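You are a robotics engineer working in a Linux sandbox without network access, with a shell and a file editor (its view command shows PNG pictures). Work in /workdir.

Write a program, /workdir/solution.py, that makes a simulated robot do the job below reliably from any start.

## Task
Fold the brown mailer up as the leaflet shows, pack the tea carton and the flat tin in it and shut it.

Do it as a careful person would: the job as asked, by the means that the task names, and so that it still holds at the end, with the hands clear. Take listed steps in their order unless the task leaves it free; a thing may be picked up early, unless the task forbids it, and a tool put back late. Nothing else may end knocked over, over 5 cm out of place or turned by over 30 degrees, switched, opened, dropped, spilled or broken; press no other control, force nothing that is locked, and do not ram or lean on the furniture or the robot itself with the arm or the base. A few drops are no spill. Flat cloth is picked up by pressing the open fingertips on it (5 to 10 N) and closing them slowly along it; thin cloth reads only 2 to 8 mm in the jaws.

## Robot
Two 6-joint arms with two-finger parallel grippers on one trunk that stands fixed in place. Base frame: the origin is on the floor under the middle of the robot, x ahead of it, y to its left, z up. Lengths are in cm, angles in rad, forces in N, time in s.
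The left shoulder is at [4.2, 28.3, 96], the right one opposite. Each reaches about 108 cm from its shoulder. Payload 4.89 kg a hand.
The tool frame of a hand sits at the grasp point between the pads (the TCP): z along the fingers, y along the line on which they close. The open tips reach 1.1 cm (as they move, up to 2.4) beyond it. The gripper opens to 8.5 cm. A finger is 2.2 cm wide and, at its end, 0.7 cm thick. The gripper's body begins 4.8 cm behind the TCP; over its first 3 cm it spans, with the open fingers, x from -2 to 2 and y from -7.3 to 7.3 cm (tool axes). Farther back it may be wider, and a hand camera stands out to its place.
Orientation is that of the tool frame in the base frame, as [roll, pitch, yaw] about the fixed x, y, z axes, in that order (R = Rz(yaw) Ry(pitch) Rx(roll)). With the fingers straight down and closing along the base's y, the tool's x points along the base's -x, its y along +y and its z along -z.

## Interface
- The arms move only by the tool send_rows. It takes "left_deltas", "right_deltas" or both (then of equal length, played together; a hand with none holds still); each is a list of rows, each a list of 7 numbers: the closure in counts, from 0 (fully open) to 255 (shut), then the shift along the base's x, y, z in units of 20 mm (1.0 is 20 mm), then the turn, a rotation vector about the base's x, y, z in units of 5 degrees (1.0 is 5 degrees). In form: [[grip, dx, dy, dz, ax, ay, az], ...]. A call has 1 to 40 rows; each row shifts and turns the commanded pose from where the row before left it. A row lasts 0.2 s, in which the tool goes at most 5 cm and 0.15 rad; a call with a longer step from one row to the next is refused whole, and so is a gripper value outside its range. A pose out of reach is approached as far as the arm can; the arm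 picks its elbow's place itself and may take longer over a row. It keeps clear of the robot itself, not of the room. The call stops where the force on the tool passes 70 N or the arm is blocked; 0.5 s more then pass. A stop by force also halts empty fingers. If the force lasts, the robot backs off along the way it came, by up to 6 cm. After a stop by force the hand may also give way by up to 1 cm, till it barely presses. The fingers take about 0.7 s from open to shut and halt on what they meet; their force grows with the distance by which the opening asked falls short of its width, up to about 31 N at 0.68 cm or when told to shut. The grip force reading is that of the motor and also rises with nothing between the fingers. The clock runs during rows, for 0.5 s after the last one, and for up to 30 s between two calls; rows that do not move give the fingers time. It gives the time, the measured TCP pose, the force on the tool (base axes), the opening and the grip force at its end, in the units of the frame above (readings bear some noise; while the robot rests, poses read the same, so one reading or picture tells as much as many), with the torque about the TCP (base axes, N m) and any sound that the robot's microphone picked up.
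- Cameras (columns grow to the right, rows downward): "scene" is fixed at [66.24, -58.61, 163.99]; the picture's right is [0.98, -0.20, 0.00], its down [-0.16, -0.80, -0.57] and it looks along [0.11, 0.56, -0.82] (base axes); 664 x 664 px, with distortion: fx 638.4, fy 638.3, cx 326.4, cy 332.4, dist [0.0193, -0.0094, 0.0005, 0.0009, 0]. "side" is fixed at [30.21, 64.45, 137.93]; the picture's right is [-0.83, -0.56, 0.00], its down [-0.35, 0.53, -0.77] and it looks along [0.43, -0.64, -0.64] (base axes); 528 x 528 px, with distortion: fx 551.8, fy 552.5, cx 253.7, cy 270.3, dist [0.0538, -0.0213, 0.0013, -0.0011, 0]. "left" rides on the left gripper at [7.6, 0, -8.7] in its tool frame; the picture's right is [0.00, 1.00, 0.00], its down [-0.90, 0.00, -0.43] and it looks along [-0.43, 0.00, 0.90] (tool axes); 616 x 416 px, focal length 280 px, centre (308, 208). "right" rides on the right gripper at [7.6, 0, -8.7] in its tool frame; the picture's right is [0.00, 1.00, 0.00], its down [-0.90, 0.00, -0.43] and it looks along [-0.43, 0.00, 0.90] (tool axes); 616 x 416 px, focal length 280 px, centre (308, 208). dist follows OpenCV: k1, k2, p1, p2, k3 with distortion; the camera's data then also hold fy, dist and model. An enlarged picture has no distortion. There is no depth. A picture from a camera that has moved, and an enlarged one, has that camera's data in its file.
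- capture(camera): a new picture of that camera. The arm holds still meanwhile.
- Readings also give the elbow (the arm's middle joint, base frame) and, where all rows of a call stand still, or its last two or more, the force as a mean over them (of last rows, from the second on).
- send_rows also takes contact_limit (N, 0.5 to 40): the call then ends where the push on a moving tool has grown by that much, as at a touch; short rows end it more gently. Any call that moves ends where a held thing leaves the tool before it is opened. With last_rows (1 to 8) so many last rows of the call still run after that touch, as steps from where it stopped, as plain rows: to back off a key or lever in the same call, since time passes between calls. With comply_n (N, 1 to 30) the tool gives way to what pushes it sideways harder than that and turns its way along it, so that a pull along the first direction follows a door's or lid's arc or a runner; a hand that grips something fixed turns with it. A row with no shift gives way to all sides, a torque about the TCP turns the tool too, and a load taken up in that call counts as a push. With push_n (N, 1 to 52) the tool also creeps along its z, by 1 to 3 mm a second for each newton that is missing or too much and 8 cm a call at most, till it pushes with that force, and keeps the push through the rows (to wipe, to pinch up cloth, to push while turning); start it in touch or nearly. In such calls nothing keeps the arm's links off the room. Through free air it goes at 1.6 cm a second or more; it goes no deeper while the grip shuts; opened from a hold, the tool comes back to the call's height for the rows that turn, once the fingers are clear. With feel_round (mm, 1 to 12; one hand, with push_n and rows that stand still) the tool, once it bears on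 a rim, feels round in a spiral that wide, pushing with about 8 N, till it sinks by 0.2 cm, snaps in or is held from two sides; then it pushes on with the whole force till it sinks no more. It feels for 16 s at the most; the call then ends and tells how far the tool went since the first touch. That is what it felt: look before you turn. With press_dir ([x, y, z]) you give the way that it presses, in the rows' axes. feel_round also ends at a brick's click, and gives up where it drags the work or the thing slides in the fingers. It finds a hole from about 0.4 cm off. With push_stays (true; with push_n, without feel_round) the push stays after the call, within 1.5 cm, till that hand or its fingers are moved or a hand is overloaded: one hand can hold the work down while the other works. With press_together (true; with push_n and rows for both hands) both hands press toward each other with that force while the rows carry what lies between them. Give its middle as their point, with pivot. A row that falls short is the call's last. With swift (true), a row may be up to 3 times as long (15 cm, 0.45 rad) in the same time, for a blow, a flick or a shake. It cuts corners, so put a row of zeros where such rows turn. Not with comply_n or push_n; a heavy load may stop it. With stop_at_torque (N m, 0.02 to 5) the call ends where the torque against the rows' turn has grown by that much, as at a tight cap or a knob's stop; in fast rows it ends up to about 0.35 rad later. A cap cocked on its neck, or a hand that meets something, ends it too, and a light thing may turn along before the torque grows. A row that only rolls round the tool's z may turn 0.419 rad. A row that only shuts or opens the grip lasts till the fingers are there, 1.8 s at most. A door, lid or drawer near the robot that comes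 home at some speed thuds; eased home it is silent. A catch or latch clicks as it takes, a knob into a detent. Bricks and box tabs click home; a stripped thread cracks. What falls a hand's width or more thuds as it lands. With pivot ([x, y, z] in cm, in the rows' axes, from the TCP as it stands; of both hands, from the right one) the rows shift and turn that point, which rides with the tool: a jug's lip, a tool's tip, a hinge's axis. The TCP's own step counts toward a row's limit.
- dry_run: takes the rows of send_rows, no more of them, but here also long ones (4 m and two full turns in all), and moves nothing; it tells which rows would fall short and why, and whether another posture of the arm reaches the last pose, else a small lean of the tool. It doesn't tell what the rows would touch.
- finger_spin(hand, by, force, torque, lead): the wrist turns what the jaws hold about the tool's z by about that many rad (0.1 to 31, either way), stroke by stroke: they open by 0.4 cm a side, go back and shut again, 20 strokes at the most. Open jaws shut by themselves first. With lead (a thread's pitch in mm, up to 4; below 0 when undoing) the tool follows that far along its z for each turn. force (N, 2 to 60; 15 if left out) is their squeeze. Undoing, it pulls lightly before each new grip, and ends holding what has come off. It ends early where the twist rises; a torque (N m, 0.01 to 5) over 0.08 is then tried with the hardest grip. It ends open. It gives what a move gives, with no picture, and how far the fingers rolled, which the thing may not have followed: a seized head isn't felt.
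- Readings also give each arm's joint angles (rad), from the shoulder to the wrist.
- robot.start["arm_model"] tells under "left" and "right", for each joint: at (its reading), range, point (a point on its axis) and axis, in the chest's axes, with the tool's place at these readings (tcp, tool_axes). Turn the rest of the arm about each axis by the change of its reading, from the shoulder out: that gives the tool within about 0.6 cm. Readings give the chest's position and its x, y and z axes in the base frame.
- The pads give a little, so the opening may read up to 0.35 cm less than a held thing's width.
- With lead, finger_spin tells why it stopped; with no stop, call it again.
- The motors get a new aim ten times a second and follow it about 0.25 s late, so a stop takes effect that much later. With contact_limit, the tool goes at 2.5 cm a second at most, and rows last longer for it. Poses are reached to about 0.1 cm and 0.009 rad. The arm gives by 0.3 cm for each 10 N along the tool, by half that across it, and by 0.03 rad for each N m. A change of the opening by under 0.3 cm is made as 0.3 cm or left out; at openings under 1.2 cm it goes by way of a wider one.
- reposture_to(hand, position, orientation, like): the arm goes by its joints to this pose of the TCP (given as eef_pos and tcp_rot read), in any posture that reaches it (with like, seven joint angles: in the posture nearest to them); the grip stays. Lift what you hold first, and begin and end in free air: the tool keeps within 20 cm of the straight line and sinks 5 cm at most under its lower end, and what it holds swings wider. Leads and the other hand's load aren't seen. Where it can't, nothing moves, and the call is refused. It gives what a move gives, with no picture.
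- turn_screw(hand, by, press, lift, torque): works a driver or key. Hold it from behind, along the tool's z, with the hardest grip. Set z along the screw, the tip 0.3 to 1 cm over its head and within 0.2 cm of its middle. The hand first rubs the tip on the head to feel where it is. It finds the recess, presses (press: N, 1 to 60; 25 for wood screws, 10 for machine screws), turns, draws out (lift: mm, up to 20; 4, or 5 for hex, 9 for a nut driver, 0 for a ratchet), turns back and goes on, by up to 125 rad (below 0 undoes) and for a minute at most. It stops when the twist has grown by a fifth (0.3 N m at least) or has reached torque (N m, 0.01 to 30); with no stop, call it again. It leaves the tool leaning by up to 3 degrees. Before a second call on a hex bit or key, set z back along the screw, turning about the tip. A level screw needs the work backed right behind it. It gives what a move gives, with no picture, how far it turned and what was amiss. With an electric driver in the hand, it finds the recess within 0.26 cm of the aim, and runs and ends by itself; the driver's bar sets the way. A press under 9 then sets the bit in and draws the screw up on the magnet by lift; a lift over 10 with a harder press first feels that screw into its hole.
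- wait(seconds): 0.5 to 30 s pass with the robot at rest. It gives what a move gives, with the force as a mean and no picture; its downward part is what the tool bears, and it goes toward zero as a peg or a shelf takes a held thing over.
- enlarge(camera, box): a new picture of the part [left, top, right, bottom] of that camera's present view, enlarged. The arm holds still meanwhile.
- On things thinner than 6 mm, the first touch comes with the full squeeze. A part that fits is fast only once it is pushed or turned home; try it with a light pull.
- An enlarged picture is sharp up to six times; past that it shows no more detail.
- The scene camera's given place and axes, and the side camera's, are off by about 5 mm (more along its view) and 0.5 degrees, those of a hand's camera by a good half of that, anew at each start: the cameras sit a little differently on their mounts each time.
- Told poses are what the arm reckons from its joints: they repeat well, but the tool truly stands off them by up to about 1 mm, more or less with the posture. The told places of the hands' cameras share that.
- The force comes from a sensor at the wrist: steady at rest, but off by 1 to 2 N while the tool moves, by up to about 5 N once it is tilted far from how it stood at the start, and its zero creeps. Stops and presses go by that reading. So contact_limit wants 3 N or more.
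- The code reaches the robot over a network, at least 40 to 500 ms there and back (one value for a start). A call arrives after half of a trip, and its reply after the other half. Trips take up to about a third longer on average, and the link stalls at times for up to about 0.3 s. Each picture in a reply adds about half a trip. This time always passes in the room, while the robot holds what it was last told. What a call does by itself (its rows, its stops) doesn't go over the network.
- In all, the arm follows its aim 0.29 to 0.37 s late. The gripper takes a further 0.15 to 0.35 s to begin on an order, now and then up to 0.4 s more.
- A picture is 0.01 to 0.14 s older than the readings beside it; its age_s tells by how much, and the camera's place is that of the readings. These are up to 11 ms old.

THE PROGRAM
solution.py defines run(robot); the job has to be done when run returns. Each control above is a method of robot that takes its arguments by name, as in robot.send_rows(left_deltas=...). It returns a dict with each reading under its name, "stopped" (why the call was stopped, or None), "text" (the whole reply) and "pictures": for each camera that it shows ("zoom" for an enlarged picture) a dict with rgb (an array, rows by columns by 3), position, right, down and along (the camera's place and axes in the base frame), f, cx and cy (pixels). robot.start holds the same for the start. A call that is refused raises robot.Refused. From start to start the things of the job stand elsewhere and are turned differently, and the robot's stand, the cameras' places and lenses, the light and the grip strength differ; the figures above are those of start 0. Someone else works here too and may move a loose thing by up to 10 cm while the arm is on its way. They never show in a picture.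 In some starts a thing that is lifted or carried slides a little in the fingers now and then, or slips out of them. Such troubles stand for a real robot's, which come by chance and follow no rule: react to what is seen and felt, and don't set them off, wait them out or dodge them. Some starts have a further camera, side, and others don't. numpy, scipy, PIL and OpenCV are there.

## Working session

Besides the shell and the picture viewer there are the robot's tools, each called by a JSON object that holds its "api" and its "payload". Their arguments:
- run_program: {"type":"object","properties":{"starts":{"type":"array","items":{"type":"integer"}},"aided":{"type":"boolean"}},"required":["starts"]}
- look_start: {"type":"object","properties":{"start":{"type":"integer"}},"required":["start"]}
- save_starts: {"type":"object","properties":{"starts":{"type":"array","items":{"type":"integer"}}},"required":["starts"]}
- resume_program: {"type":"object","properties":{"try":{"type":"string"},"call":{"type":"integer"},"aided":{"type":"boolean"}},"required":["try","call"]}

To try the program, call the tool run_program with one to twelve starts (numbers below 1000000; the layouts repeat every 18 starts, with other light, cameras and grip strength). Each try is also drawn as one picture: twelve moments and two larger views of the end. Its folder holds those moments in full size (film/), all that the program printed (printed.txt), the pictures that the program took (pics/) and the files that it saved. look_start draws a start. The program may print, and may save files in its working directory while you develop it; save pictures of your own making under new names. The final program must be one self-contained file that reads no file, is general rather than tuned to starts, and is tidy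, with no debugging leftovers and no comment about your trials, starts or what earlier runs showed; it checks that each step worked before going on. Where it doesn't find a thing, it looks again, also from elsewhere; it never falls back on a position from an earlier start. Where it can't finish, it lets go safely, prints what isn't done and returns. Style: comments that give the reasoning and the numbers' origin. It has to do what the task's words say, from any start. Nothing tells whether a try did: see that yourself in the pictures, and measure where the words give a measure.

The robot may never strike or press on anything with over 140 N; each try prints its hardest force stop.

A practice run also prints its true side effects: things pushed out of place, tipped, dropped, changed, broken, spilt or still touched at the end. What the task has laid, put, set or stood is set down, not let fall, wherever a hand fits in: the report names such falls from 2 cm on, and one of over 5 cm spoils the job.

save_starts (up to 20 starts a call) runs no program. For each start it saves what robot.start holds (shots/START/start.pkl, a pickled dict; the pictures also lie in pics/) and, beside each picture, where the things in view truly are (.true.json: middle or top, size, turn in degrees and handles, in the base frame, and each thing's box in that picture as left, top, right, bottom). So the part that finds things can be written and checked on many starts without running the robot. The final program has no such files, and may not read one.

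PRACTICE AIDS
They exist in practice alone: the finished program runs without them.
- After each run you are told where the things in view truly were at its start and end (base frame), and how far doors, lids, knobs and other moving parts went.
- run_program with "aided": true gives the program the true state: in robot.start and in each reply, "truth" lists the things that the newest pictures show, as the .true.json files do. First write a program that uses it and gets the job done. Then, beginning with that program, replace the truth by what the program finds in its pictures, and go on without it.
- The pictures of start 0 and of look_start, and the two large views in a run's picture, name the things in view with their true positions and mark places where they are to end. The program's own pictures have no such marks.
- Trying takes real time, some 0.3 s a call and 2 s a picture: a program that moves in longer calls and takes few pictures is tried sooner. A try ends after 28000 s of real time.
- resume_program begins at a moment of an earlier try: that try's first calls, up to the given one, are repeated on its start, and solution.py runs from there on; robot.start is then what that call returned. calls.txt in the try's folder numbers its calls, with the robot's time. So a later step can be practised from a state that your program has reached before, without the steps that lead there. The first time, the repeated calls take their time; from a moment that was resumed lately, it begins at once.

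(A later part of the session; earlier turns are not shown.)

{"api": "run_program", "payload": {"starts": [11,3], "aided": true}}

```text
start 11: the program ran to its end; ended at 98 s after 59 calls; force stops 0; side effects: none; picture: runs/012_start11/film.png
truly, at the start (base frame, cm): brown mailer middle [58.9, -9.8, 74.1], turned -83.0 degrees; tea carton middle [68.1, 33.9, 75.0], turned 32.0 degrees; brown mailer inside top [59.3, -9.7, 74.3], turned -83.0 degrees; flat tin middle [63.4, -38.1, 74.9], turned 90.0 degrees; brown mailer left inner wall middle [56.5, 9.3, 74.1], turned to 0.0 degrees (shut 90.0, open 0.0); brown mailer left wall top middle [56.9, 5.9, 74.1], turned to 0.0 degrees (shut 90.0, open 0.0); brown mailer left back ear middle [66.0, 2.4, 74.1], turned to 0.0 degrees (shut 90.0, open 0.0); brown mailer left outer wall middle [57.4, 2.4, 74.1], turned to -0.0 degrees (shut 90.0, open 0.0); brown mailer left lid wing middle [74.8, 2.6, 74.1], turned to 0.0 degrees (shut 90.0, open 0.0); brown mailer right inner wall middle [61.3, -28.8, 74.1], turned to 0.0 degrees (shut 90.0, open 0.0); brown mailer left front ear middle [49.0, 0.3, 74.1], turned to -0.0 degrees (shut 90.0, open 0.0); brown mailer right wall top middle [60.9, -25.4, 74.1], turned to 0.0 degrees (shut 90.0, open 0.0); brown mailer right outer wall middle [60.5, -21.9, 74.1], turned to -0.0 degrees (shut 90.0, open 0.0); brown mailer back wall middle [67.6, -8.7, 74.1], turned to -0.0 degrees (shut 90.0, open 0.0); brown mailer right back ear middle [68.8, -19.8, 74.1], turned to 0.0 degrees (shut 90.0, open 0.0); brown mailer right front ear middle [51.8, -21.9, 74.1], turned to -0.0 degrees (shut 90.0, open 0.0)
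truly, at the end (base frame, cm): brown mailer middle [59.0, -9.9, 74.2], turned -83.0 degrees; tea carton middle [68.1, 33.9, 75.0], turned 32.0 degrees; brown mailer inside top [59.4, -9.9, 74.3], turned -83.0 degrees; flat tin middle [63.4, -38.1, 74.9], turned 90.0 degrees; brown mailer front wall middle [50.4, -11.0, 74.2], turned to 0.0 degrees (shut 90.0, open 0.0); brown mailer back wall middle [67.6, -8.8, 74.2], turned to -0.0 degrees (shut 90.0, open 0.0); brown mailer right outer wall middle [60.5, -22.1, 74.2], turned to 0.0 degrees (shut 90.0, open 0.0); brown mailer right front ear middle [51.9, -22.1, 74.2], turned to 0.0 degrees (shut 90.0, open 0.0); brown mailer right back ear middle [68.9, -20.0, 74.2], turned to 0.0 degrees (shut 90.0, open 0.0); brown mailer left outer wall middle [57.5, 2.3, 74.2], turned to 0.0 degrees (shut 90.0, open 0.0); brown mailer right wall top middle [60.9, -25.5, 74.2], turned to -0.0 degrees (shut 90.0, open 0.0); brown mailer left front ear middle [49.1, 0.2, 74.2], turned to 0.0 degrees (shut 90.0, open 0.0); brown mailer left back ear middle [66.1, 2.3, 74.2], turned to 0.0 degrees (shut 90.0, open 0.0); brown mailer lid middle [76.1, -7.8, 74.2], turned to 0.0 degrees (shut 90.0, open 0.0); brown mailer left wall top middle [57.0, 5.7, 74.2], turned to 0.0 degrees (shut 90.0, open 0.0); brown mailer right inner wall middle [61.4, -28.9, 74.2], turned to -0.0 degrees (shut 90.0, open 0.0)
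truly, parts that move: brown mailer left inner wall turns from 90 (shut) to 0 (open) degrees: 0 at the start, 0 to 0.1 on the way, 0.1 at the end; brown mailer left wall top turns from 90 (shut) to 0 (open) degrees: 0 at the start, 0 to 0 on the way, 0 at the end; brown mailer left back ear turns from 90 (shut) to 0 (open) degrees: 0 at the start, 0 to 0 on the way, 0 at the end; brown mailer left outer wall turns from 90 (shut) to 0 (open) degrees: -0 at the start, -0 to -0 on the way, 0 at the end; brown mailer left lid wing turns from 90 (shut) to 0 (open) degrees: 0 at the start, 0 to 0 on the way, 0 at the end; brown mailer right inner wall turns from 90 (shut) to 0 (open) degrees: 0 at the start, 0 to 0 on the way, -0 at the end; brown mailer left front ear turns from 90 (shut) to 0 (open) degrees: -0 at the start, -0 to -0 on the way, 0 at the end; brown mailer right wall top turns from 90 (shut) to 0 (open) degrees: 0 at the start, 0 to 0 on the way, -0 at the end
.3 10.8) box(0.1 -0.1 -0.2 0.0) 
67 (10.5, 4.2, 8.5, 35): tip(-0.0 7.0 6.6) w8.5 F(0.2 0.4 -0.3) H(-2.1 1.1 10.8) box(0.1 -0.1 -0.2 0.0) 
68 (9.3, 4.5, 8.5, 30): tip(-0.0 5.6 6.6) w8.5 F(0.1 0.1 0.1) H(-2.6 1.1 11.0) box(0.1 -0.1 -0.2 0.0) 
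70 (9.3, 4.5, 5.5, 30): tip(-0.1 6.9 5.9) w5.5 F(0.2 -0.6 -0.1) H(-1.7 1.3 11.1) box(0.1 -0.1 -0.2 0.0) 
72 (9.3, 4.5, 4.5, 10): tip(-0.0 7.1 4.9) w4.5 F(0.3 -0.0 -0.1) H(-1.9 1.4 11.0) box(0.1 -0.1 -0.2 0.0) 
73 (9.3, 3.5, 4, 0): tip(-0.1 7.3 3.5) w4.0 F(-0.2 0.0 0.3) H(-2.0 1.3 11.1) box(0.1 -0.1 -0.2 0.0) 
74 (9.3, 3, 2.5, 0): tip(-0.0 8.0 3.0) w2.5 F(-0.3 0.0 0.0) H(-2.0 1.5 11.0) box(0.1 -0.1 -0.2 0.0) 
76 (9.3, 3, 1.5, 0): tip(-0.0 8.5 3.0) w1.5 F(-0.2 -0.2 -0.2) H(-2.0 1.6 10.9) box(0.1 -0.1 -0.2 0.0) 
77 (9.3, 3, 0.9, 0): tip(-0.0 8.8 3.0) w1.0 F(-0.1 0.2 0.3) H(-2.1 1.3 11.0) box(0.1 -0.1 -0.2 0.0) 
78 down: tip(-0.1 8.8 2.6) w1.0 F(-0.0 -0.2 0.2) H(-2.0 1.0 11.2) box(0.1 -0.1 -0.2 0.0) 
80 open: tip(0.0 8.7 4.0) w4.0 F(-0.4 -0.2 -0.1) H(-1.7 1.3 10.9) box(0.1 -0.1 -0.2 0.0) 
80 snap: tip(0.0 8.7 4.0) w4.0 F(-0.4 -0.2 -0.1) H(-1.7 1.3 10.9) box(0.1 -0.1 -0.2 0.0) 
83 press 1.0: tip(-0.0 -1.1 1.4) w8.5 F(0.6 -0.1 -1.2) H(-0.4 -0.0 0.0) box(0.1 -0.1 -0.2 0.0) 
84 press 0.1: tip(0.0 -1.0 0.7) w8.6 F(-1.0 -0.3 5.0) H(-0.2 -0.4 0.1) box(0.1 -0.1 -0.2 0.0) 
86 press -0.2: tip(0.0 -1.0 0.7) w8.6 F(-3.1 -0.0 11.6) H(-0.2 -0.3 0.0) box(0.1 -0.1 -0.2 0.0) 
87 press -0.5: tip(0.0 -1.1 0.7) w8.6 F(-5.2 0.4 19.5) H(-0.2 -0.3 0.1) box(0.1 -0.1 -0.2 0.0) 
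89 press -0.8: tip(0.1 -1.0 0.6) w8.6 F(-6.0 0.5 24.4) H(-0.1 -0.3 0.0) box(0.1 -0.1 -0.2 0.0) 
90 press 1.0: tip(-0.0 -1.0 1.4) w8.5 F(0.6 -1.1 -1.8) H(-0.3 -0.4 0.0) box(0.1 -0.1 -0.2 0.0) 
92 press 1.0: tip(-0.0 -1.0 1.4) w5.0 F(0.3 0.1 -2.0) H(-0.2 -0.2 -0.1) box(0.1 -0.1 -0.2 0.0) 
93 press 0.1: tip(-0.0 -1.0 0.7) w5.0 F(-0.8 -0.3 4.2) H(0.0 -0.5 0.1) box(0.1 -0.1 -0.2 0.0) 
94 press -0.2: tip(0.0 -1.0 0.7) w5.1 F(-2.3 0.3 10.8) H(-0.1 -0.3 0.1) box(0.1 -0.1 -0.2 0.0) 
96 press -0.5: tip(0.0 -1.0 0.7) w5.2 F(-3.7 0.4 15.8) H(-0.0 -0.4 -0.1) box(0.1 -0.1 -0.2 0.0) 
97 press -0.8: tip(0.0 -1.0 0.7) w5.2 F(-3.3 2.2 22.8) H(-0.0 -0.3 0.1) box(0.1 -0.1 -0.2 0.0) 
TEXT ['stopped in row 4 (right hand): the held thing left the tool; the commanded pose is now the measured one']
STOP stopped in row 4 (right hand): the held thing left the tool; the commanded pose is now the measured one
98 press 1.0: tip(0.0 -1.0 1.4) w5.0 F(0.7 -0.2 -2.2) H(-0.2 -0.4 0.1) box(0.1 -0.1 -0.2 0.0)

start 3: the program ran to its end; ended at 121 s after 59 calls; force stops 0; side effects: none; picture: runs/012_start3/film.png
truly, at the start (base frame, cm): brown mailer middle [37.3, -9.6, 74.1], turned -93.0 degrees; tea carton middle [41.3, 24.7, 75.0], turned 154.0 degrees; brown mailer inside top [37.7, -9.6, 74.3], turned -93.0 degrees; flat tin middle [42.5, -42.5, 74.9], turned -111.0 degrees; brown mailer left lid wing middle [55.0, -0.1, 74.1], turned to 0.0 degrees (shut 90.0, open 0.0); brown mailer left back ear middle [46.4, 1.2, 74.1], turned to 0.0 degrees (shut 90.0, open 0.0); brown mailer left inner wall middle [38.2, 9.6, 74.1], turned to 0.0 degrees (shut 90.0, open 0.0); brown mailer left wall top middle [38.0, 6.1, 74.1], turned to 0.0 degrees (shut 90.0, open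 0.0); mailer leaflet middle [80.3, -2.2, 87.3], turned -79.0 degrees; brown mailer lid middle [54.5, -10.4, 74.1], turned to -0.0 degrees (shut 90.0, open 0.0); brown mailer left outer wall middle [37.9, 2.7, 74.1], turned to -0.0 degrees (shut 90.0, open 0.0); brown mailer tuck flap middle [62.7, -10.8, 74.1], turned to -0.0 degrees (shut 90.0, open 0.0); brown mailer back wall middle [46.0, -10.0, 74.1], turned to -0.0 degrees (shut 90.0, open 0.0); brown mailer left front ear middle [29.2, 2.0, 74.1], turned to -0.0 degrees (shut 90.0, open 0.0); brown mailer right lid wing middle [54.0, -20.7, 74.1], turned to 0.0 degrees (shut 90.0, open 0.0); brown mailer right back ear middle [45.3, -21.2, 74.1], turned to 0.0 degrees (shut 90.0, open 0.0)
truly, at the end (base frame, cm): brown mailer middle [37.3, -9.9, 74.1], turned -93.0 degrees; tea carton middle [41.3, 24.7, 75.0], turned 154.0 degrees; brown mailer inside top [37.7, -9.9, 74.3], turned -93.0 degrees; flat tin middle [42.5, -42.5, 74.9], turned -111.0 degrees; brown mailer front wall middle [28.6, -9.5, 74.2], turned to 0.2 degrees (shut 90.0, open 0.0); brown mailer back wall middle [46.0, -10.3, 74.2], turned to 0.0 degrees (shut 90.0, open 0.0); brown mailer right outer wall middle [36.7, -22.1, 74.2], turned to 0.2 degrees (shut 90.0, open 0.0); brown mailer right back ear middle [45.3, -21.5, 74.2], turned to 1.3 degrees (shut 90.0, open 0.0); brown mailer right front ear middle [28.2, -20.7, 74.2], turned to 0.6 degrees (shut 90.0, open 0.0); brown mailer left outer wall middle [37.8, 1.7, 76.1], turned to 37.4 degrees (shut 90.0, open 0.0); brown mailer left inner wall middle [37.9, 3.9, 81.3], turned to 72.6 degrees (shut 90.0, open 0.0); brown mailer right wall top middle [36.6, -25.6, 74.2], turned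 to 0.1 degrees (shut 90.0, open 0.0); brown mailer left back ear middle [46.4, 0.9, 74.2], turned to 0.0 degrees (shut 90.0, open 0.0); brown mailer left front ear middle [29.3, 1.7, 74.2], turned to 0.2 degrees (shut 90.0, open 0.0); brown mailer left wall top middle [38.0, 4.5, 78.2], turned to -3.6 degrees (shut 90.0, open 0.0); brown mailer lid middle [54.5, -10.7, 74.2], turned to -0.1 degrees (shut 90.0, open 0.0)
truly, parts that move: brown mailer left lid wing turns from 90 (shut) to 0 (open) degrees: 0 at the start, 0 to 0 on the way, 0 at the end; brown mailer left back ear turns from 90 (shut) to 0 (open) degrees: 0 at the start, 0 to 0 on the way, 0 at the end; brown mailer left inner wall turns from 90 (shut) to 0 (open) degrees: 0 at the start, 0 to 154.4 on the way, 72.6 at the end; brown mailer left wall top turns from 90 (shut) to 0 (open) degrees: 0 at the start, -17.9 to 20.4 on the way, -3.6 at the end; brown mailer lid turns from 90 (shut) to 0 (open) degrees: -0 at the start, -0.1 to -0 on the way, -0.1 at the end; brown mailer left outer wall turns from 90 (shut) to 0 (open) degrees: -0 at the start, -0 to 80.9 on the way, 37.4 at the end; brown mailer tuck flap turns from 90 (shut) to 0 (open) degrees: -0 at the start, -0 to -0 on the way, -0 at the end; brown mailer back wall turns from 90 (shut) to 0 (open) degrees: -0 at the start, -0 to -0 on the way, 0 at the end
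16.1) box(0.1 -1.1 0.0 1.0) LIW=102 LOW=69
87 (9.3, 3.5, 4, 0): tip(-0.0 7.3 4.1) w6.2 F(-1.9 2.5 6.1) H(-0.9 -0.2 13.3) box(0.1 -1.0 0.0 0.0) LIW=112 LOW=71 LWT=-2
89 (9.3, 3, 2.5, 0): tip(-0.0 8.1 3.8) w6.2 F(-3.3 3.6 6.8) H(-0.6 -0.4 13.4) box(0.1 -1.0 0.0 0.0) LIW=119 LOW=64 LWT=-2
90 (9.3, 3, 1.5, 0): tip(-0.0 8.5 3.6) w6.2 F(-2.5 -0.2 0.8) H(-0.8 -0.6 13.2) box(0.1 -1.0 0.0 0.0) LIW=123 LOW=60 LWT=-2
93 (9.3, 3, 0.9, 0): tip(-0.0 8.7 3.5) w6.2 F(1.0 -3.0 0.3) H(-0.7 -0.2 13.4) box(0.1 -1.0 0.0 0.0) LIW=125 LOW=58 LWT=-2
94 down: tip(-0.0 8.9 3.3) w6.2 F(-0.5 1.9 4.0) H(-0.8 -0.4 13.0) box(0.1 -1.0 0.0 0.0) LIW=127 LOW=57 LWT=-2
96 open: tip(-0.0 8.6 4.1) w6.2 F(1.5 -5.2 -3.2) H(-2.0 -0.0 21.8) box(0.1 -1.0 0.0 2.0) LIW=124 LOW=58 LWT=-2 RBE=2 RFE=2 ROW=2
96 snap: tip(-0.0 8.6 4.1) w6.2 F(1.5 -5.2 -3.2) H(-2.0 -0.0 21.8) box(0.1 -1.0 0.0 2.0) LIW=124 LOW=58 LWT=-2 RBE=2 RFE=2 ROW=2
102 press 1.0: tip(-0.0 -1.0 1.5) w8.5 F(-0.5 -0.1 1.8) H(-0.2 -0.3 0.1) box(0.0 -0.3 0.0 0.0) LIW=73 LOW=37 LWT=-4
103 press 0.1: tip(0.0 -1.0 0.7) w8.6 F(-0.7 -1.2 5.7) H(-0.2 -0.1 0.3) box(0.0 -0.3 0.0 0.0) LIW=73 LOW=37 LWT=-4
105 press -0.2: tip(0.0 -1.0 0.7) w8.6 F(-2.3 0.1 14.3) H(-0.1 0.1 0.1) box(0.0 -0.3 0.0 0.0) LIW=73 LOW=37 LWT=-4
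106 press -0.5: tip(0.0 -1.0 0.7) w8.6 F(-3.3 0.3 23.3) H(-0.1 -0.2 0.2) box(0.0 -0.3 0.0 0.0) LIW=73 LOW=37 LWT=-4
108 press -0.8: tip(0.1 -1.1 0.7) w8.6 F(-4.4 0.7 32.1) H(0.0 0.0 -0.1) box(0.0 -0.3 0.0 0.0) LIW=73 LOW=37 LWT=-4
110 press 1.0: tip(0.1 -1.1 1.5) w8.5 F(0.2 -0.1 1.0) H(0.1 -0.2 -0.1) box(0.0 -0.3 0.0 0.0) LIW=73 LOW=37 LWT=-4
112 press 1.0: tip(0.1 -1.0 1.5) w5.0 F(0.4 -0.5 0.4) H(-0.1 -0.2 0.2) box(0.0 -0.3 0.0 0.0) LIW=73 LOW=37 LWT=-4
114 press 0.1: tip(0.1 -1.0 0.7) w5.0 F(-0.2 -1.3 6.0) H(0.0 0.0 0.2) box(0.0 -0.3 0.0 0.0) LIW=73 LOW=37 LWT=-4
116 press -0.2: tip(0.1 -1.0 0.7) w5.1 F(-1.9 -1.4 13.4) H(0.1 0.1 0.5) box(0.0 -0.3 0.0 0.0) LIW=73 LOW=37 LWT=-4
118 press -0.5: tip(0.1 -1.1 0.7) w5.2 F(-1.4 -2.7 21.9) H(0.3 -0.1 0.2) box(0.0 -0.3 0.0 0.0) LIW=73 LOW=37 LWT=-4
119 press -0.8: tip(0.1 -1.0 0.7) w5.2 F(-3.4 -1.1 28.9) H(0.4 0.0 -0.1) box(0.0 -0.3 0.0 0.0) LIW=73 LOW=37 LWT=-4
TEXT ['stopped in row 4 (right hand): the held thing left the tool; the commanded pose is now the measured one']
STOP stopped in row 4 (right hand): the held thing left the tool; the commanded pose is now the measured one
121 press 1.0: tip(0.0 -1.1 1.5) w5.0 F(0.1 -0.2 0.5) H(-0.1 0.1 0.2) box(0.0 -0.3 0.0 0.0) LIW=73 LOW=37 LWT=-4
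```

```bash
cd /workdir; head -12 runs/012_start11/printed.txt | cut -c1-170; echo; head -34 runs/012_start3/printed.txt | cut -c1-170; ls runs/012_start3/pics
```

```text
11 preload: tip(-0.0 23.2 0.1) w0.0 F(-0.3 8.0 3.5) H(-1.5 -2.2 9.5) box(0.1 -0.0 -0.2 0.0) 
13 lifted: tip(-0.0 20.7 4.9) w0.0 F(0.1 0.4 0.0) H(-1.2 -3.6 9.8) box(0.1 -0.1 -0.2 0.0) 
15 released: tip(0.0 24.1 0.4) w0.0 F(0.2 -0.0 0.1) H(-1.3 -3.6 9.9) box(0.1 -0.1 -0.2 0.0) 
18 up: tip(-0.0 16.2 4.4) w0.0 F(0.0 0.4 0.2) H(-0.9 -2.5 9.6) box(0.1 -0.1 -0.2 0.0) 
22 moved: tip(-0.0 20.3 2.9) w0.0 F(0.0 -0.6 0.1) H(-3.1 0.3 11.2) box(0.1 -0.1 -0.2 0.0) 
24 over 110: tip(-0.0 14.9 4.5) w0.0 F(-0.2 0.2 0.5) H(-2.6 0.4 10.9) box(0.1 -0.1 -0.2 0.0) 
26 over 130: tip(-0.0 13.5 4.0) w0.0 F(-0.2 0.1 0.4) H(-3.0 0.3 11.1) box(0.1 -0.1 -0.2 0.0) 
26 over 150: tip(-0.1 12.4 3.0) w0.0 F(-0.1 0.2 0.2) H(-2.5 0.4 10.9) box(0.1 -0.1 -0.2 0.0) 
27 over 165: tip(-0.1 11.9 2.0) w0.0 F(-0.1 0.4 0.5) H(-2.4 0.2 10.7) box(0.1 -0.1 -0.2 0.0) 
28 over 178: tip(-0.1 11.8 0.9) w0.0 F(0.0 0.0 0.4) H(-2.6 0.2 11.2) box(0.1 -0.1 -0.2 0.0) 
31 set: tip(-0.0 18.6 5.7) w0.0 F(-0.3 -0.5 -0.2) H(-2.8 -0.3 11.0) box(0.1 -0.1 -0.2 0.0) 
33 again: tip(-0.1 11.8 0.9) w0.0 F(-0.2 0.0 0.2) H(-2.7 0.2 10.9) box(0.1 -0.1 -0.2 0.0) 

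13 preload: tip(-0.0 23.2 0.0) w0.0 F(1.2 8.5 1.1) H(-2.0 -4.3 12.4) box(0.0 -0.1 0.0 0.0) 
16 lifted: tip(-0.0 20.8 5.0) w0.0 F(-0.4 5.9 4.1) H(-1.4 -5.2 12.7) box(0.0 -0.1 0.0 0.0) LIW=38 LWT=13
18 released: tip(-0.1 24.1 0.4) w0.0 F(0.0 -0.3 0.1) H(-2.1 -4.8 12.9) box(0.0 -0.1 0.0 0.0) LIW=14
21 up: tip(-0.0 16.2 4.3) w0.0 F(0.3 2.2 -0.1) H(-1.9 -4.3 13.3) box(0.0 -0.1 0.0 0.0) LIW=85 LOW=3 LWT=15
26 moved: tip(-0.0 20.3 2.9) w0.0 F(-0.9 -1.1 0.8) H(-1.3 -1.5 13.1) box(0.0 -0.2 0.0 0.0) LIW=47 LWT=4
29 over 110: tip(0.0 14.9 4.5) w0.0 F(-0.4 1.8 1.0) H(-1.6 -1.1 13.0) box(0.0 -0.2 0.0 0.0) LIW=102 LOW=8 LWT=12
31 over 130: tip(-0.0 13.5 3.9) w0.0 F(-0.3 1.6 0.9) H(-1.3 -1.0 12.7) box(0.0 -0.2 0.0 0.0) LIW=123 LOW=6 LWT=12
32 over 150: tip(-0.0 12.4 3.0) w0.0 F(-0.2 1.3 1.1) H(-2.1 -1.0 13.3) box(0.0 -0.2 0.0 0.0) LIW=140 LOW=3 LWT=11
33 over 165: tip(-0.0 11.9 2.0) w0.0 F(0.3 1.2 1.3) H(-1.6 -1.2 12.9) box(0.0 -0.2 0.0 0.0) LIW=152 LWT=10
34 over 178: tip(0.0 11.7 1.0) w0.0 F(0.3 -1.0 3.5) H(-1.4 -1.3 13.2) box(0.0 -0.2 0.0 0.0) LIW=154 LWT=20
37 set: tip(-0.0 18.6 5.6) w0.0 F(-0.2 -0.1 -0.4) H(-1.4 -1.7 13.0) box(0.0 -0.2 0.0 0.0) LIW=84 LWT=7
40 again: tip(-0.0 11.7 0.9) w0.0 F(-1.2 -0.8 2.6) H(-1.2 -1.2 12.9) box(0.0 -0.2 0.0 0.0) LIW=154 LWT=20
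51 held: tip(-0.0 11.8 0.9) w0.0 F(-0.7 -0.8 2.5) H(-1.1 -1.3 13.1) box(0.0 -0.2 0.0 0.0) LIW=154 LWT=20
54 set2: tip(-0.0 18.6 5.6) w0.0 F(0.2 -0.2 0.4) H(-1.0 -1.8 13.1) box(0.0 -0.2 0.0 0.0) LIW=92 LWT=9
54 snap: tip(-0.0 18.6 5.6) w0.0 F(0.2 -0.2 0.4) H(-1.0 -1.8 13.1) box(0.0 -0.2 0.0 0.0) LIW=92 LWT=9
62 pinched: tip(-0.0 15.6 3.1) w0.3 F(0.0 5.5 0.7) H(-0.9 -4.3 14.2) box(0.0 -0.4 0.0 0.0) LIW=84 LWT=7
64 root 60: tip(-0.0 12.0 8.8) w0.3 F(0.4 7.4 7.5) H(-0.6 -3.7 13.7) box(0.0 -0.4 0.0 0.0) LIW=39 LOW=56 LWT=6
70 root set: tip(-0.0 15.7 11.0) w5.1 F(-0.6 -0.4 0.1) H(-0.3 -4.5 13.3) box(0.0 -0.5 0.0 0.0) LIW=54 LOW=23 LWT=7
73 under: tip(-0.0 12.2 4.7) w8.5 F(-1.5 -1.1 1.7) H(-1.3 -3.8 13.9) box(0.0 -0.5 0.0 0.0) LIW=54 LOW=23 LWT=7
75 (13.5, 3.2, 8.5, 40): tip(-0.0 10.2 5.9) w8.5 F(-2.6 -1.1 0.8) H(-0.9 -4.3 13.9) box(0.0 -0.5 0.0 0.0) LIW=55 LOW=36 LWT=7
76 (12, 3.8, 8.5, 35): tip(-0.1 8.5 6.2) w8.5 F(-1.9 -0.2 0.6) H(-0.5 -4.4 13.9) box(0.0 -0.5 0.0 0.0) LIW=55 LOW=50 LWT=7
78 (10.5, 4.2, 8.5, 35): tip(-0.0 7.0 6.6) w8.5 F(-1.7 1.2 1.5) H(-0.8 -4.3 14.0) box(0.0 -0.5 0.0 0.0) LIW=55 LOW=66 LWT=7
80 (9.3, 4.5, 8.5, 30): tip(-0.1 5.6 6.5) w8.5 F(-1.6 0.9 0.3) H(-1.0 -4.0 13.9) box(0.0 -0.5 0.0 0.0) LIW=56 LOW=81 LWT=7
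83 (9.3, 4.5, 5.5, 30): tip(-0.0 7.1 5.7) w6.2 F(-1.8 3.1 0.7) H(-0.8 -6.5 15.4) box(-0.0 -1.2 0.0 1.0) LIW=105 LOW=64 LWT=-18
85 (9.3, 4.5, 4.5, 10): tip(-0.0 7.1 4.9) w6.2 F(1.0 -2.7 -0.7) H(-1.1 -0.6 16.1) box(0.1 -1.1 0.0 1.0) LIW=102 LOW=69
87 (9.3, 3.5, 4, 0): tip(-0.0 7.3 4.1) w6.2 F(-1.9 2.5 6.1) H(-0.9 -0.2 13.3) box(0.1 -1.0 0.0 0.0) LIW=112 LOW=71 LWT=-2
89 (9.3, 3, 2.5, 0): tip(-0.0 8.1 3.8) w6.2 F(-3.3 3.6 6.8) H(-0.6 -0.4 13.4) box(0.1 -1.0 0.0 0.0) LIW=119 LOW=64 LWT=-2
90 (9.3, 3, 1.5, 0): tip(-0.0 8.5 3.6) w6.2 F(-2.5 -0.2 0.8) H(-0.8 -0.6 13.2) box(0.1 -1.0 0.0 0.0) LIW=123 LOW=60 LWT=-2
93 (9.3, 3, 0.9, 0): tip(-0.0 8.7 3.5) w6.2 F(1.0 -3.0 0.3) H(-0.7 -0.2 13.4) box(0.1 -1.0 0.0 0.0) LIW=125 LOW=58 LWT=-2
94 down: tip(-0.0 8.9 3.3) w6.2 F(-0.5 1.9 4.0) H(-0.8 -0.4 13.0) box(0.1 -1.0 0.0 0.0) LIW=127 LOW=57 LWT=-2
96 open: tip(-0.0 8.6 4.1) w6.2 F(1.5 -5.2 -3.2) H(-2.0 -0.0 21.8) box(0.1 -1.0 0.0 2.0) LIW=124 LOW=58 LWT=-2 RBE=2 RFE=2 ROW=2
96 snap: tip(-0.0 8.6 4.1) w6.2 F(1.5 -5.2 -3.2) H(-2.0 -0.0 21.8) box(0.1 -1.0 0.0 2.0) LIW=124 LOW=58 LWT=-2 RBE=2 RFE=2 ROW=2
102 press 1.0: tip(-0.0 -1.0 1.5) w8.5 F(-0.5 -0.1 1.8) H(-0.2 -0.3 0.1) box(0.0 -0.3 0.0 0.0) LIW=73 LOW=37 LWT=-4
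103 press 0.1: tip(0.0 -1.0 0.7) w8.6 F(-0.7 -1.2 5.7) H(-0.2 -0.1 0.3) box(0.0 -0.3 0.0 0.0) LIW=73 LOW=37 LWT=-4
000_left.json
000_left.png
000_right.json
000_right.png
000_scene.json
000_scene.png
000_side.json
000_side.png
024_zoom.json
024_zoom.png
030_zoom.json
030_zoom.png
058_zoom.json
058_zoom.png
067_left.json
067_left.png
076_left.json
076_left.png
```

```bash
cd /workdir; python - <<'E'
import cv2,numpy as np
p='runs/012_start3/pics/'
a=[cv2.resize(cv2.imread(p+n),(560,560)) for n in('024_zoom.png','058_zoom.png')]
g=cv2.imread('pics/grip.png'); c=cv2.resize(g[720:860,1060:1200],(560,560),interpolation=cv2.INTER_CUBIC)
b=cv2.resize(cv2.imread(p+'067_left.png'),(840,560)); d=cv2.resize(cv2.imread(p+'076_left.png'),(840,560))
cv2.imwrite('dev/out/a.png',np.vstack([np.hstack(a+[c]),np.hstack([b,d])]))
E
```

```text
(no output)
```

View /workdir/dev/out/a.png

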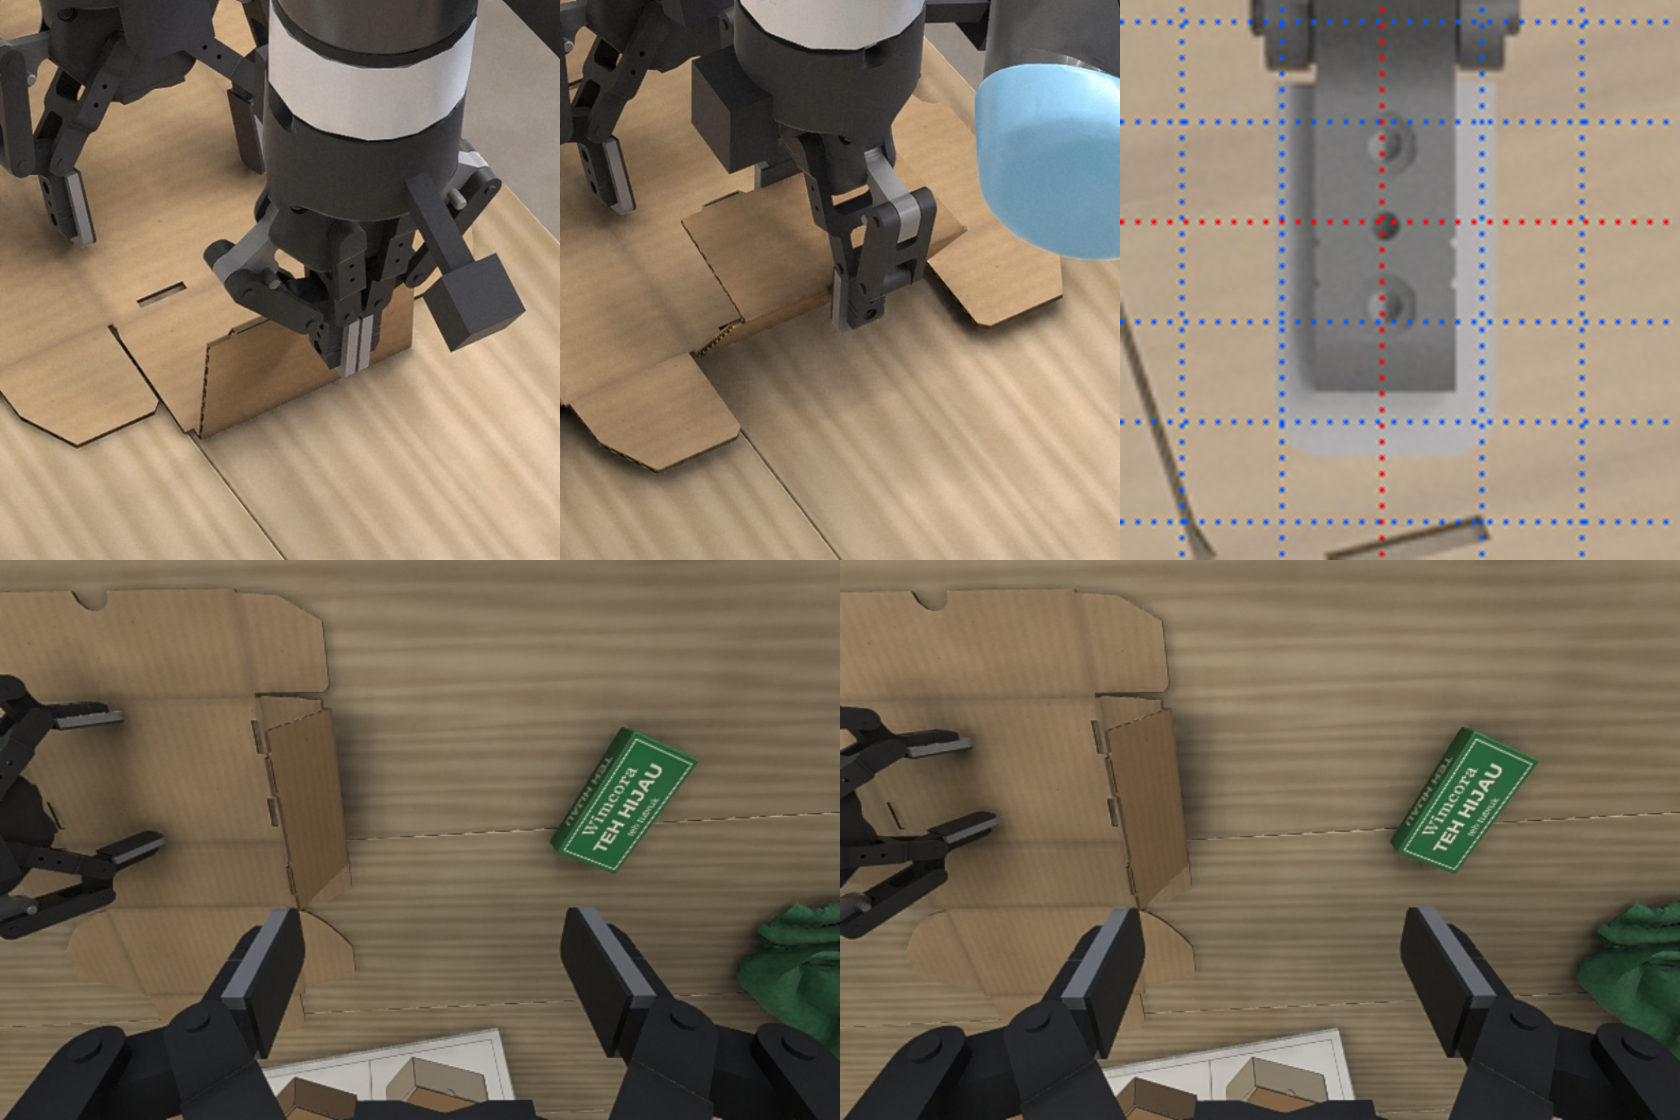

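```bash
cd /workdir; ls; ls dev runs; wc -l dev/*.py; cat dev/core.py
```

```text
dev
pics
runs
shots
solution.py
start0
dev:
arms.py
core.py
e1.py
e2.py
e3.py
e4.py
e5.py
e6.py
e7.py
go.py
lib0.py
out
sim.py
st1.py
t1.py
t2.py
t3.py
util.py

runs:
002_start0
003_start0
004_start0
005_start6
006_start6
007_start11
008_start11
009_start11
010_start11
011_start11
011_start3
012_start11
012_start3
   51 dev/arms.py
   78 dev/core.py
   16 dev/e1.py
   37 dev/e2.py
   28 dev/e3.py
   24 dev/e4.py
   18 dev/e5.py
   19 dev/e6.py
   11 dev/e7.py
   26 dev/go.py
   78 dev/lib0.py
  244 dev/sim.py
   38 dev/st1.py
    7 dev/t1.py
    5 dev/t2.py
   15 dev/t3.py
   23 dev/util.py
  718 total
import time
import numpy as np, cv2
from scipy.spatial.transform import Rotation as Rot
np.set_printoptions(precision=2,suppress=True,linewidth=200)
HAND={1:'left',-1:'right'}
U,V,Z=np.eye(3)
DOWN=np.diag([-1.,1.,-1.])
sin=lambda d:np.sin(np.radians(d))
cos=lambda d:np.cos(np.radians(d))
def rot(axis,deg): return Rot.from_rotvec(np.asarray(axis,float)*np.radians(deg)).as_matrix()
def reach(w): return 1.1+np.sqrt(5.75**2-(w/2-.55)**2)-4.40
def tool(cam=0,back=0,out=0): return rot(V,back)@rot(U,-out)@rot(Z,-cam)@DOWN
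def at(tip,R,w=0,x=0,y=0): return np.asarray(tip,float)-R@[x,y,reach(w)],R,w
def ramp(x,xs,ys): return float(np.interp(x,xs,ys))
def steps(a,b,d): return np.linspace(a,b,int(np.ceil(abs(b-a)/d))+1)[1:]
def shifted(pose,d,w=None): return pose[0]+np.asarray(d,float),pose[1],pose[2] if w is None else w
class Rig:
    def __init__(s,robot):
        s.robot=robot; s.r=robot.start; s.truth={}; s.note(robot.start); s.t0=time.time()
        s.w={k:(0 if s.r[h+'_width']<.6 else min(8.5,s.r[h+'_width'])) for k,h in HAND.items()}
        s.cmd={}; s.sync(1); s.sync(-1); s.side=1; s.locate()
    def note(s,r):
        if 'left_eef_pos' in r: s.r=r
        s.now={t['name'].replace('brown mailer ',''):t for t in r.get('truth',[])}; s.truth.update(s.now)
    def locate(s):
        T=s.truth; m=T['brown mailer']; a=m['yaw']+90
        if 'left outer wall' in s.now and 'right outer wall' in s.now:
            d=np.array(T['left outer wall']['pivot'])-T['right outer wall']['pivot']; a2=np.degrees(np.arctan2(-d[0],d[1])); a=(a+2*a2)/3 if abs(a-a2)<2 else a2
        s.O=np.array([*m['centre'][:2],74.0]); s.B=rot(Z,a)
    def measured(s,k): h=HAND[k]; return np.array(s.r[h+'_eef_pos']),Rot.from_euler('xyz',s.r[h+'_tcp_rot']).as_matrix()
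    def sync(s,k):
        p,R=s.measured(k); f=np.array(s.r[HAND[k]+'_force'])
        s.cmd[k]=(p-(R@((R.T@f)*[.015,.015,.03]) if np.linalg.norm(f)>5 else 0),R)
    def world(s,pose):
        M=np.diag([1,s.side,1]); return s.O+s.B@M@pose[0],s.B@M@pose[1]@M,pose[2]
    def pose(s,role=1,cmd=False):
        k=role*s.side; M=np.diag([1,s.side,1]); p,R=s.cmd[k] if cmd else s.measured(k)
        return M@s.B.T@(p-s.O),M@s.B.T@R@M,s.w[k]
    def tip(s,role=1,x=0,y=0):
        p,R,w=s.pose(role); return p+R@[x,y,reach(min(8.5,s.width(role)))]
    def width(s,role=1): return s.r[HAND[role*s.side]+'_width']
    def force(s,role=1): return (s.B.T@s.r[HAND[role*s.side]+'_force'])*[1,s.side,1]
    def go(s,work=None,hold=None,v=3.0,w=0.14,rest=0,**kw):
        paths={k*s.side:[s.world(q) for q in ([p] if isinstance(p,tuple) else p)] for k,p in((1,work),(-1,hold)) if p is not None}
        return s.play(paths,v,w,rest,**kw)
    def play(s,paths,v=3.0,w=0.14,rest=0,**kw):
        rows={k:[] for k in paths}; cur={k:s.cmd[k] for k in paths}; count=lambda w:int(round(255*(1-w/8.5)))
        for i in range(max(map(len,paths.values()))):
            d={}; n=1
            for k,p in paths.items():
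                P,R,o=p[min(i,len(p)-1)]
                d[k]=(P-cur[k][0],Rot.from_matrix(R@cur[k][1].T).as_rotvec(),s.w[k],o); cur[k]=(P,R); s.w[k]=o
                n=max(n,int(np.ceil(np.linalg.norm(d[k][0])/v-1e-6)),int(np.ceil(np.linalg.norm(d[k][1])/w-1e-6)))
            for k,(dp,dr,w0,w1) in d.items():
                rows[k]+=[[count(w0+(w1-w0)*(j+1)/n),*map(float,dp/n/2),*map(float,np.degrees(dr)/n/5)] for j in range(n)]
        for k in paths: rows[k]+=[[count(s.w[k]),0,0,0,0,0,0]]*rest
        for a in range(0,len(rows[k]),40):
            r=s.robot.send_rows(**{HAND[k]+'_deltas':rows[k][a:a+40] for k in paths},**kw); s.note(r)
            extra=[l for l in r['text'].split('\n') if l and not l.startswith(('clock','left_','right_','chest','left joints','right joints'))]
            if extra: print('TEXT',extra)
            if r['stopped']:
                print('STOP',r['stopped']); s.sync(1); s.sync(-1); return False
        s.cmd.update(cur)
        for k in paths:
            if np.linalg.norm(s.measured(k)[0]-s.cmd[k][0])>.6+.04*np.linalg.norm(r[HAND[k]+'_force']): print('SHORT',HAND[k],s.measured(k)[0]-s.cmd[k][0]); s.sync(k)
        return True
    def snap(s,cam,P=None,rad=20):
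        if type(s.robot).__name__=='Sim': return
        if P is None: r=s.robot.capture(camera=cam); s.note(r); return r['pictures'][cam]
        c=s.__dict__.get('c_'+cam) or s.robot.start.get('pictures',{}).get(cam) or s.snap(cam); s.__dict__['c_'+cam]=c
        d=s.O+s.B@(np.array(P)*[1,s.side,1])-c['position']; z=d@c['along']; u=c['f']*(d@c['right'])/z+c['cx']; v=c['f']*(d@c['down'])/z+c['cy']; k=c['f']*rad/z
        hh,ww=c['rgb'].shape[:2]
        r=s.robot.enlarge(camera=cam,box=[int(max(0,u-k)),int(max(0,v-k)),int(min(ww,u+k)),int(min(hh,v+k))]); s.note(r); return r['pictures']['zoom']
    def rep(s,tag,role=1):
        sh=lambda n:''.join(w[0] for w in n.split()).upper().replace('LLW','LWG').replace('RLW','RWG'); m=s.truth['brown mailer']; f=lambda a:'('+' '.join('%.1f'%x for x in a)+')'
        d=s.B.T@(np.array(m['centre'])-s.O); dy=m['yaw']+90-np.degrees(np.arctan2(s.B[1,0],s.B[0,0]))
        print(f"{s.r['clock']:.0f} {tag}: tip{f(s.tip(role))} w{s.width(role):.1f} F{f(s.force(role))} H{f(s.force(-role))} box{f([d[0],d[1],dy,m['tilt']])}",' '.join(f"{sh(n)}={t['now']:.0f}" for n,t in sorted(s.now.items()) if 'now' in t and abs(t['now'])>=1.5))
        if type(s.robot).__name__=='Sim': s.robot.shot(tag)
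```

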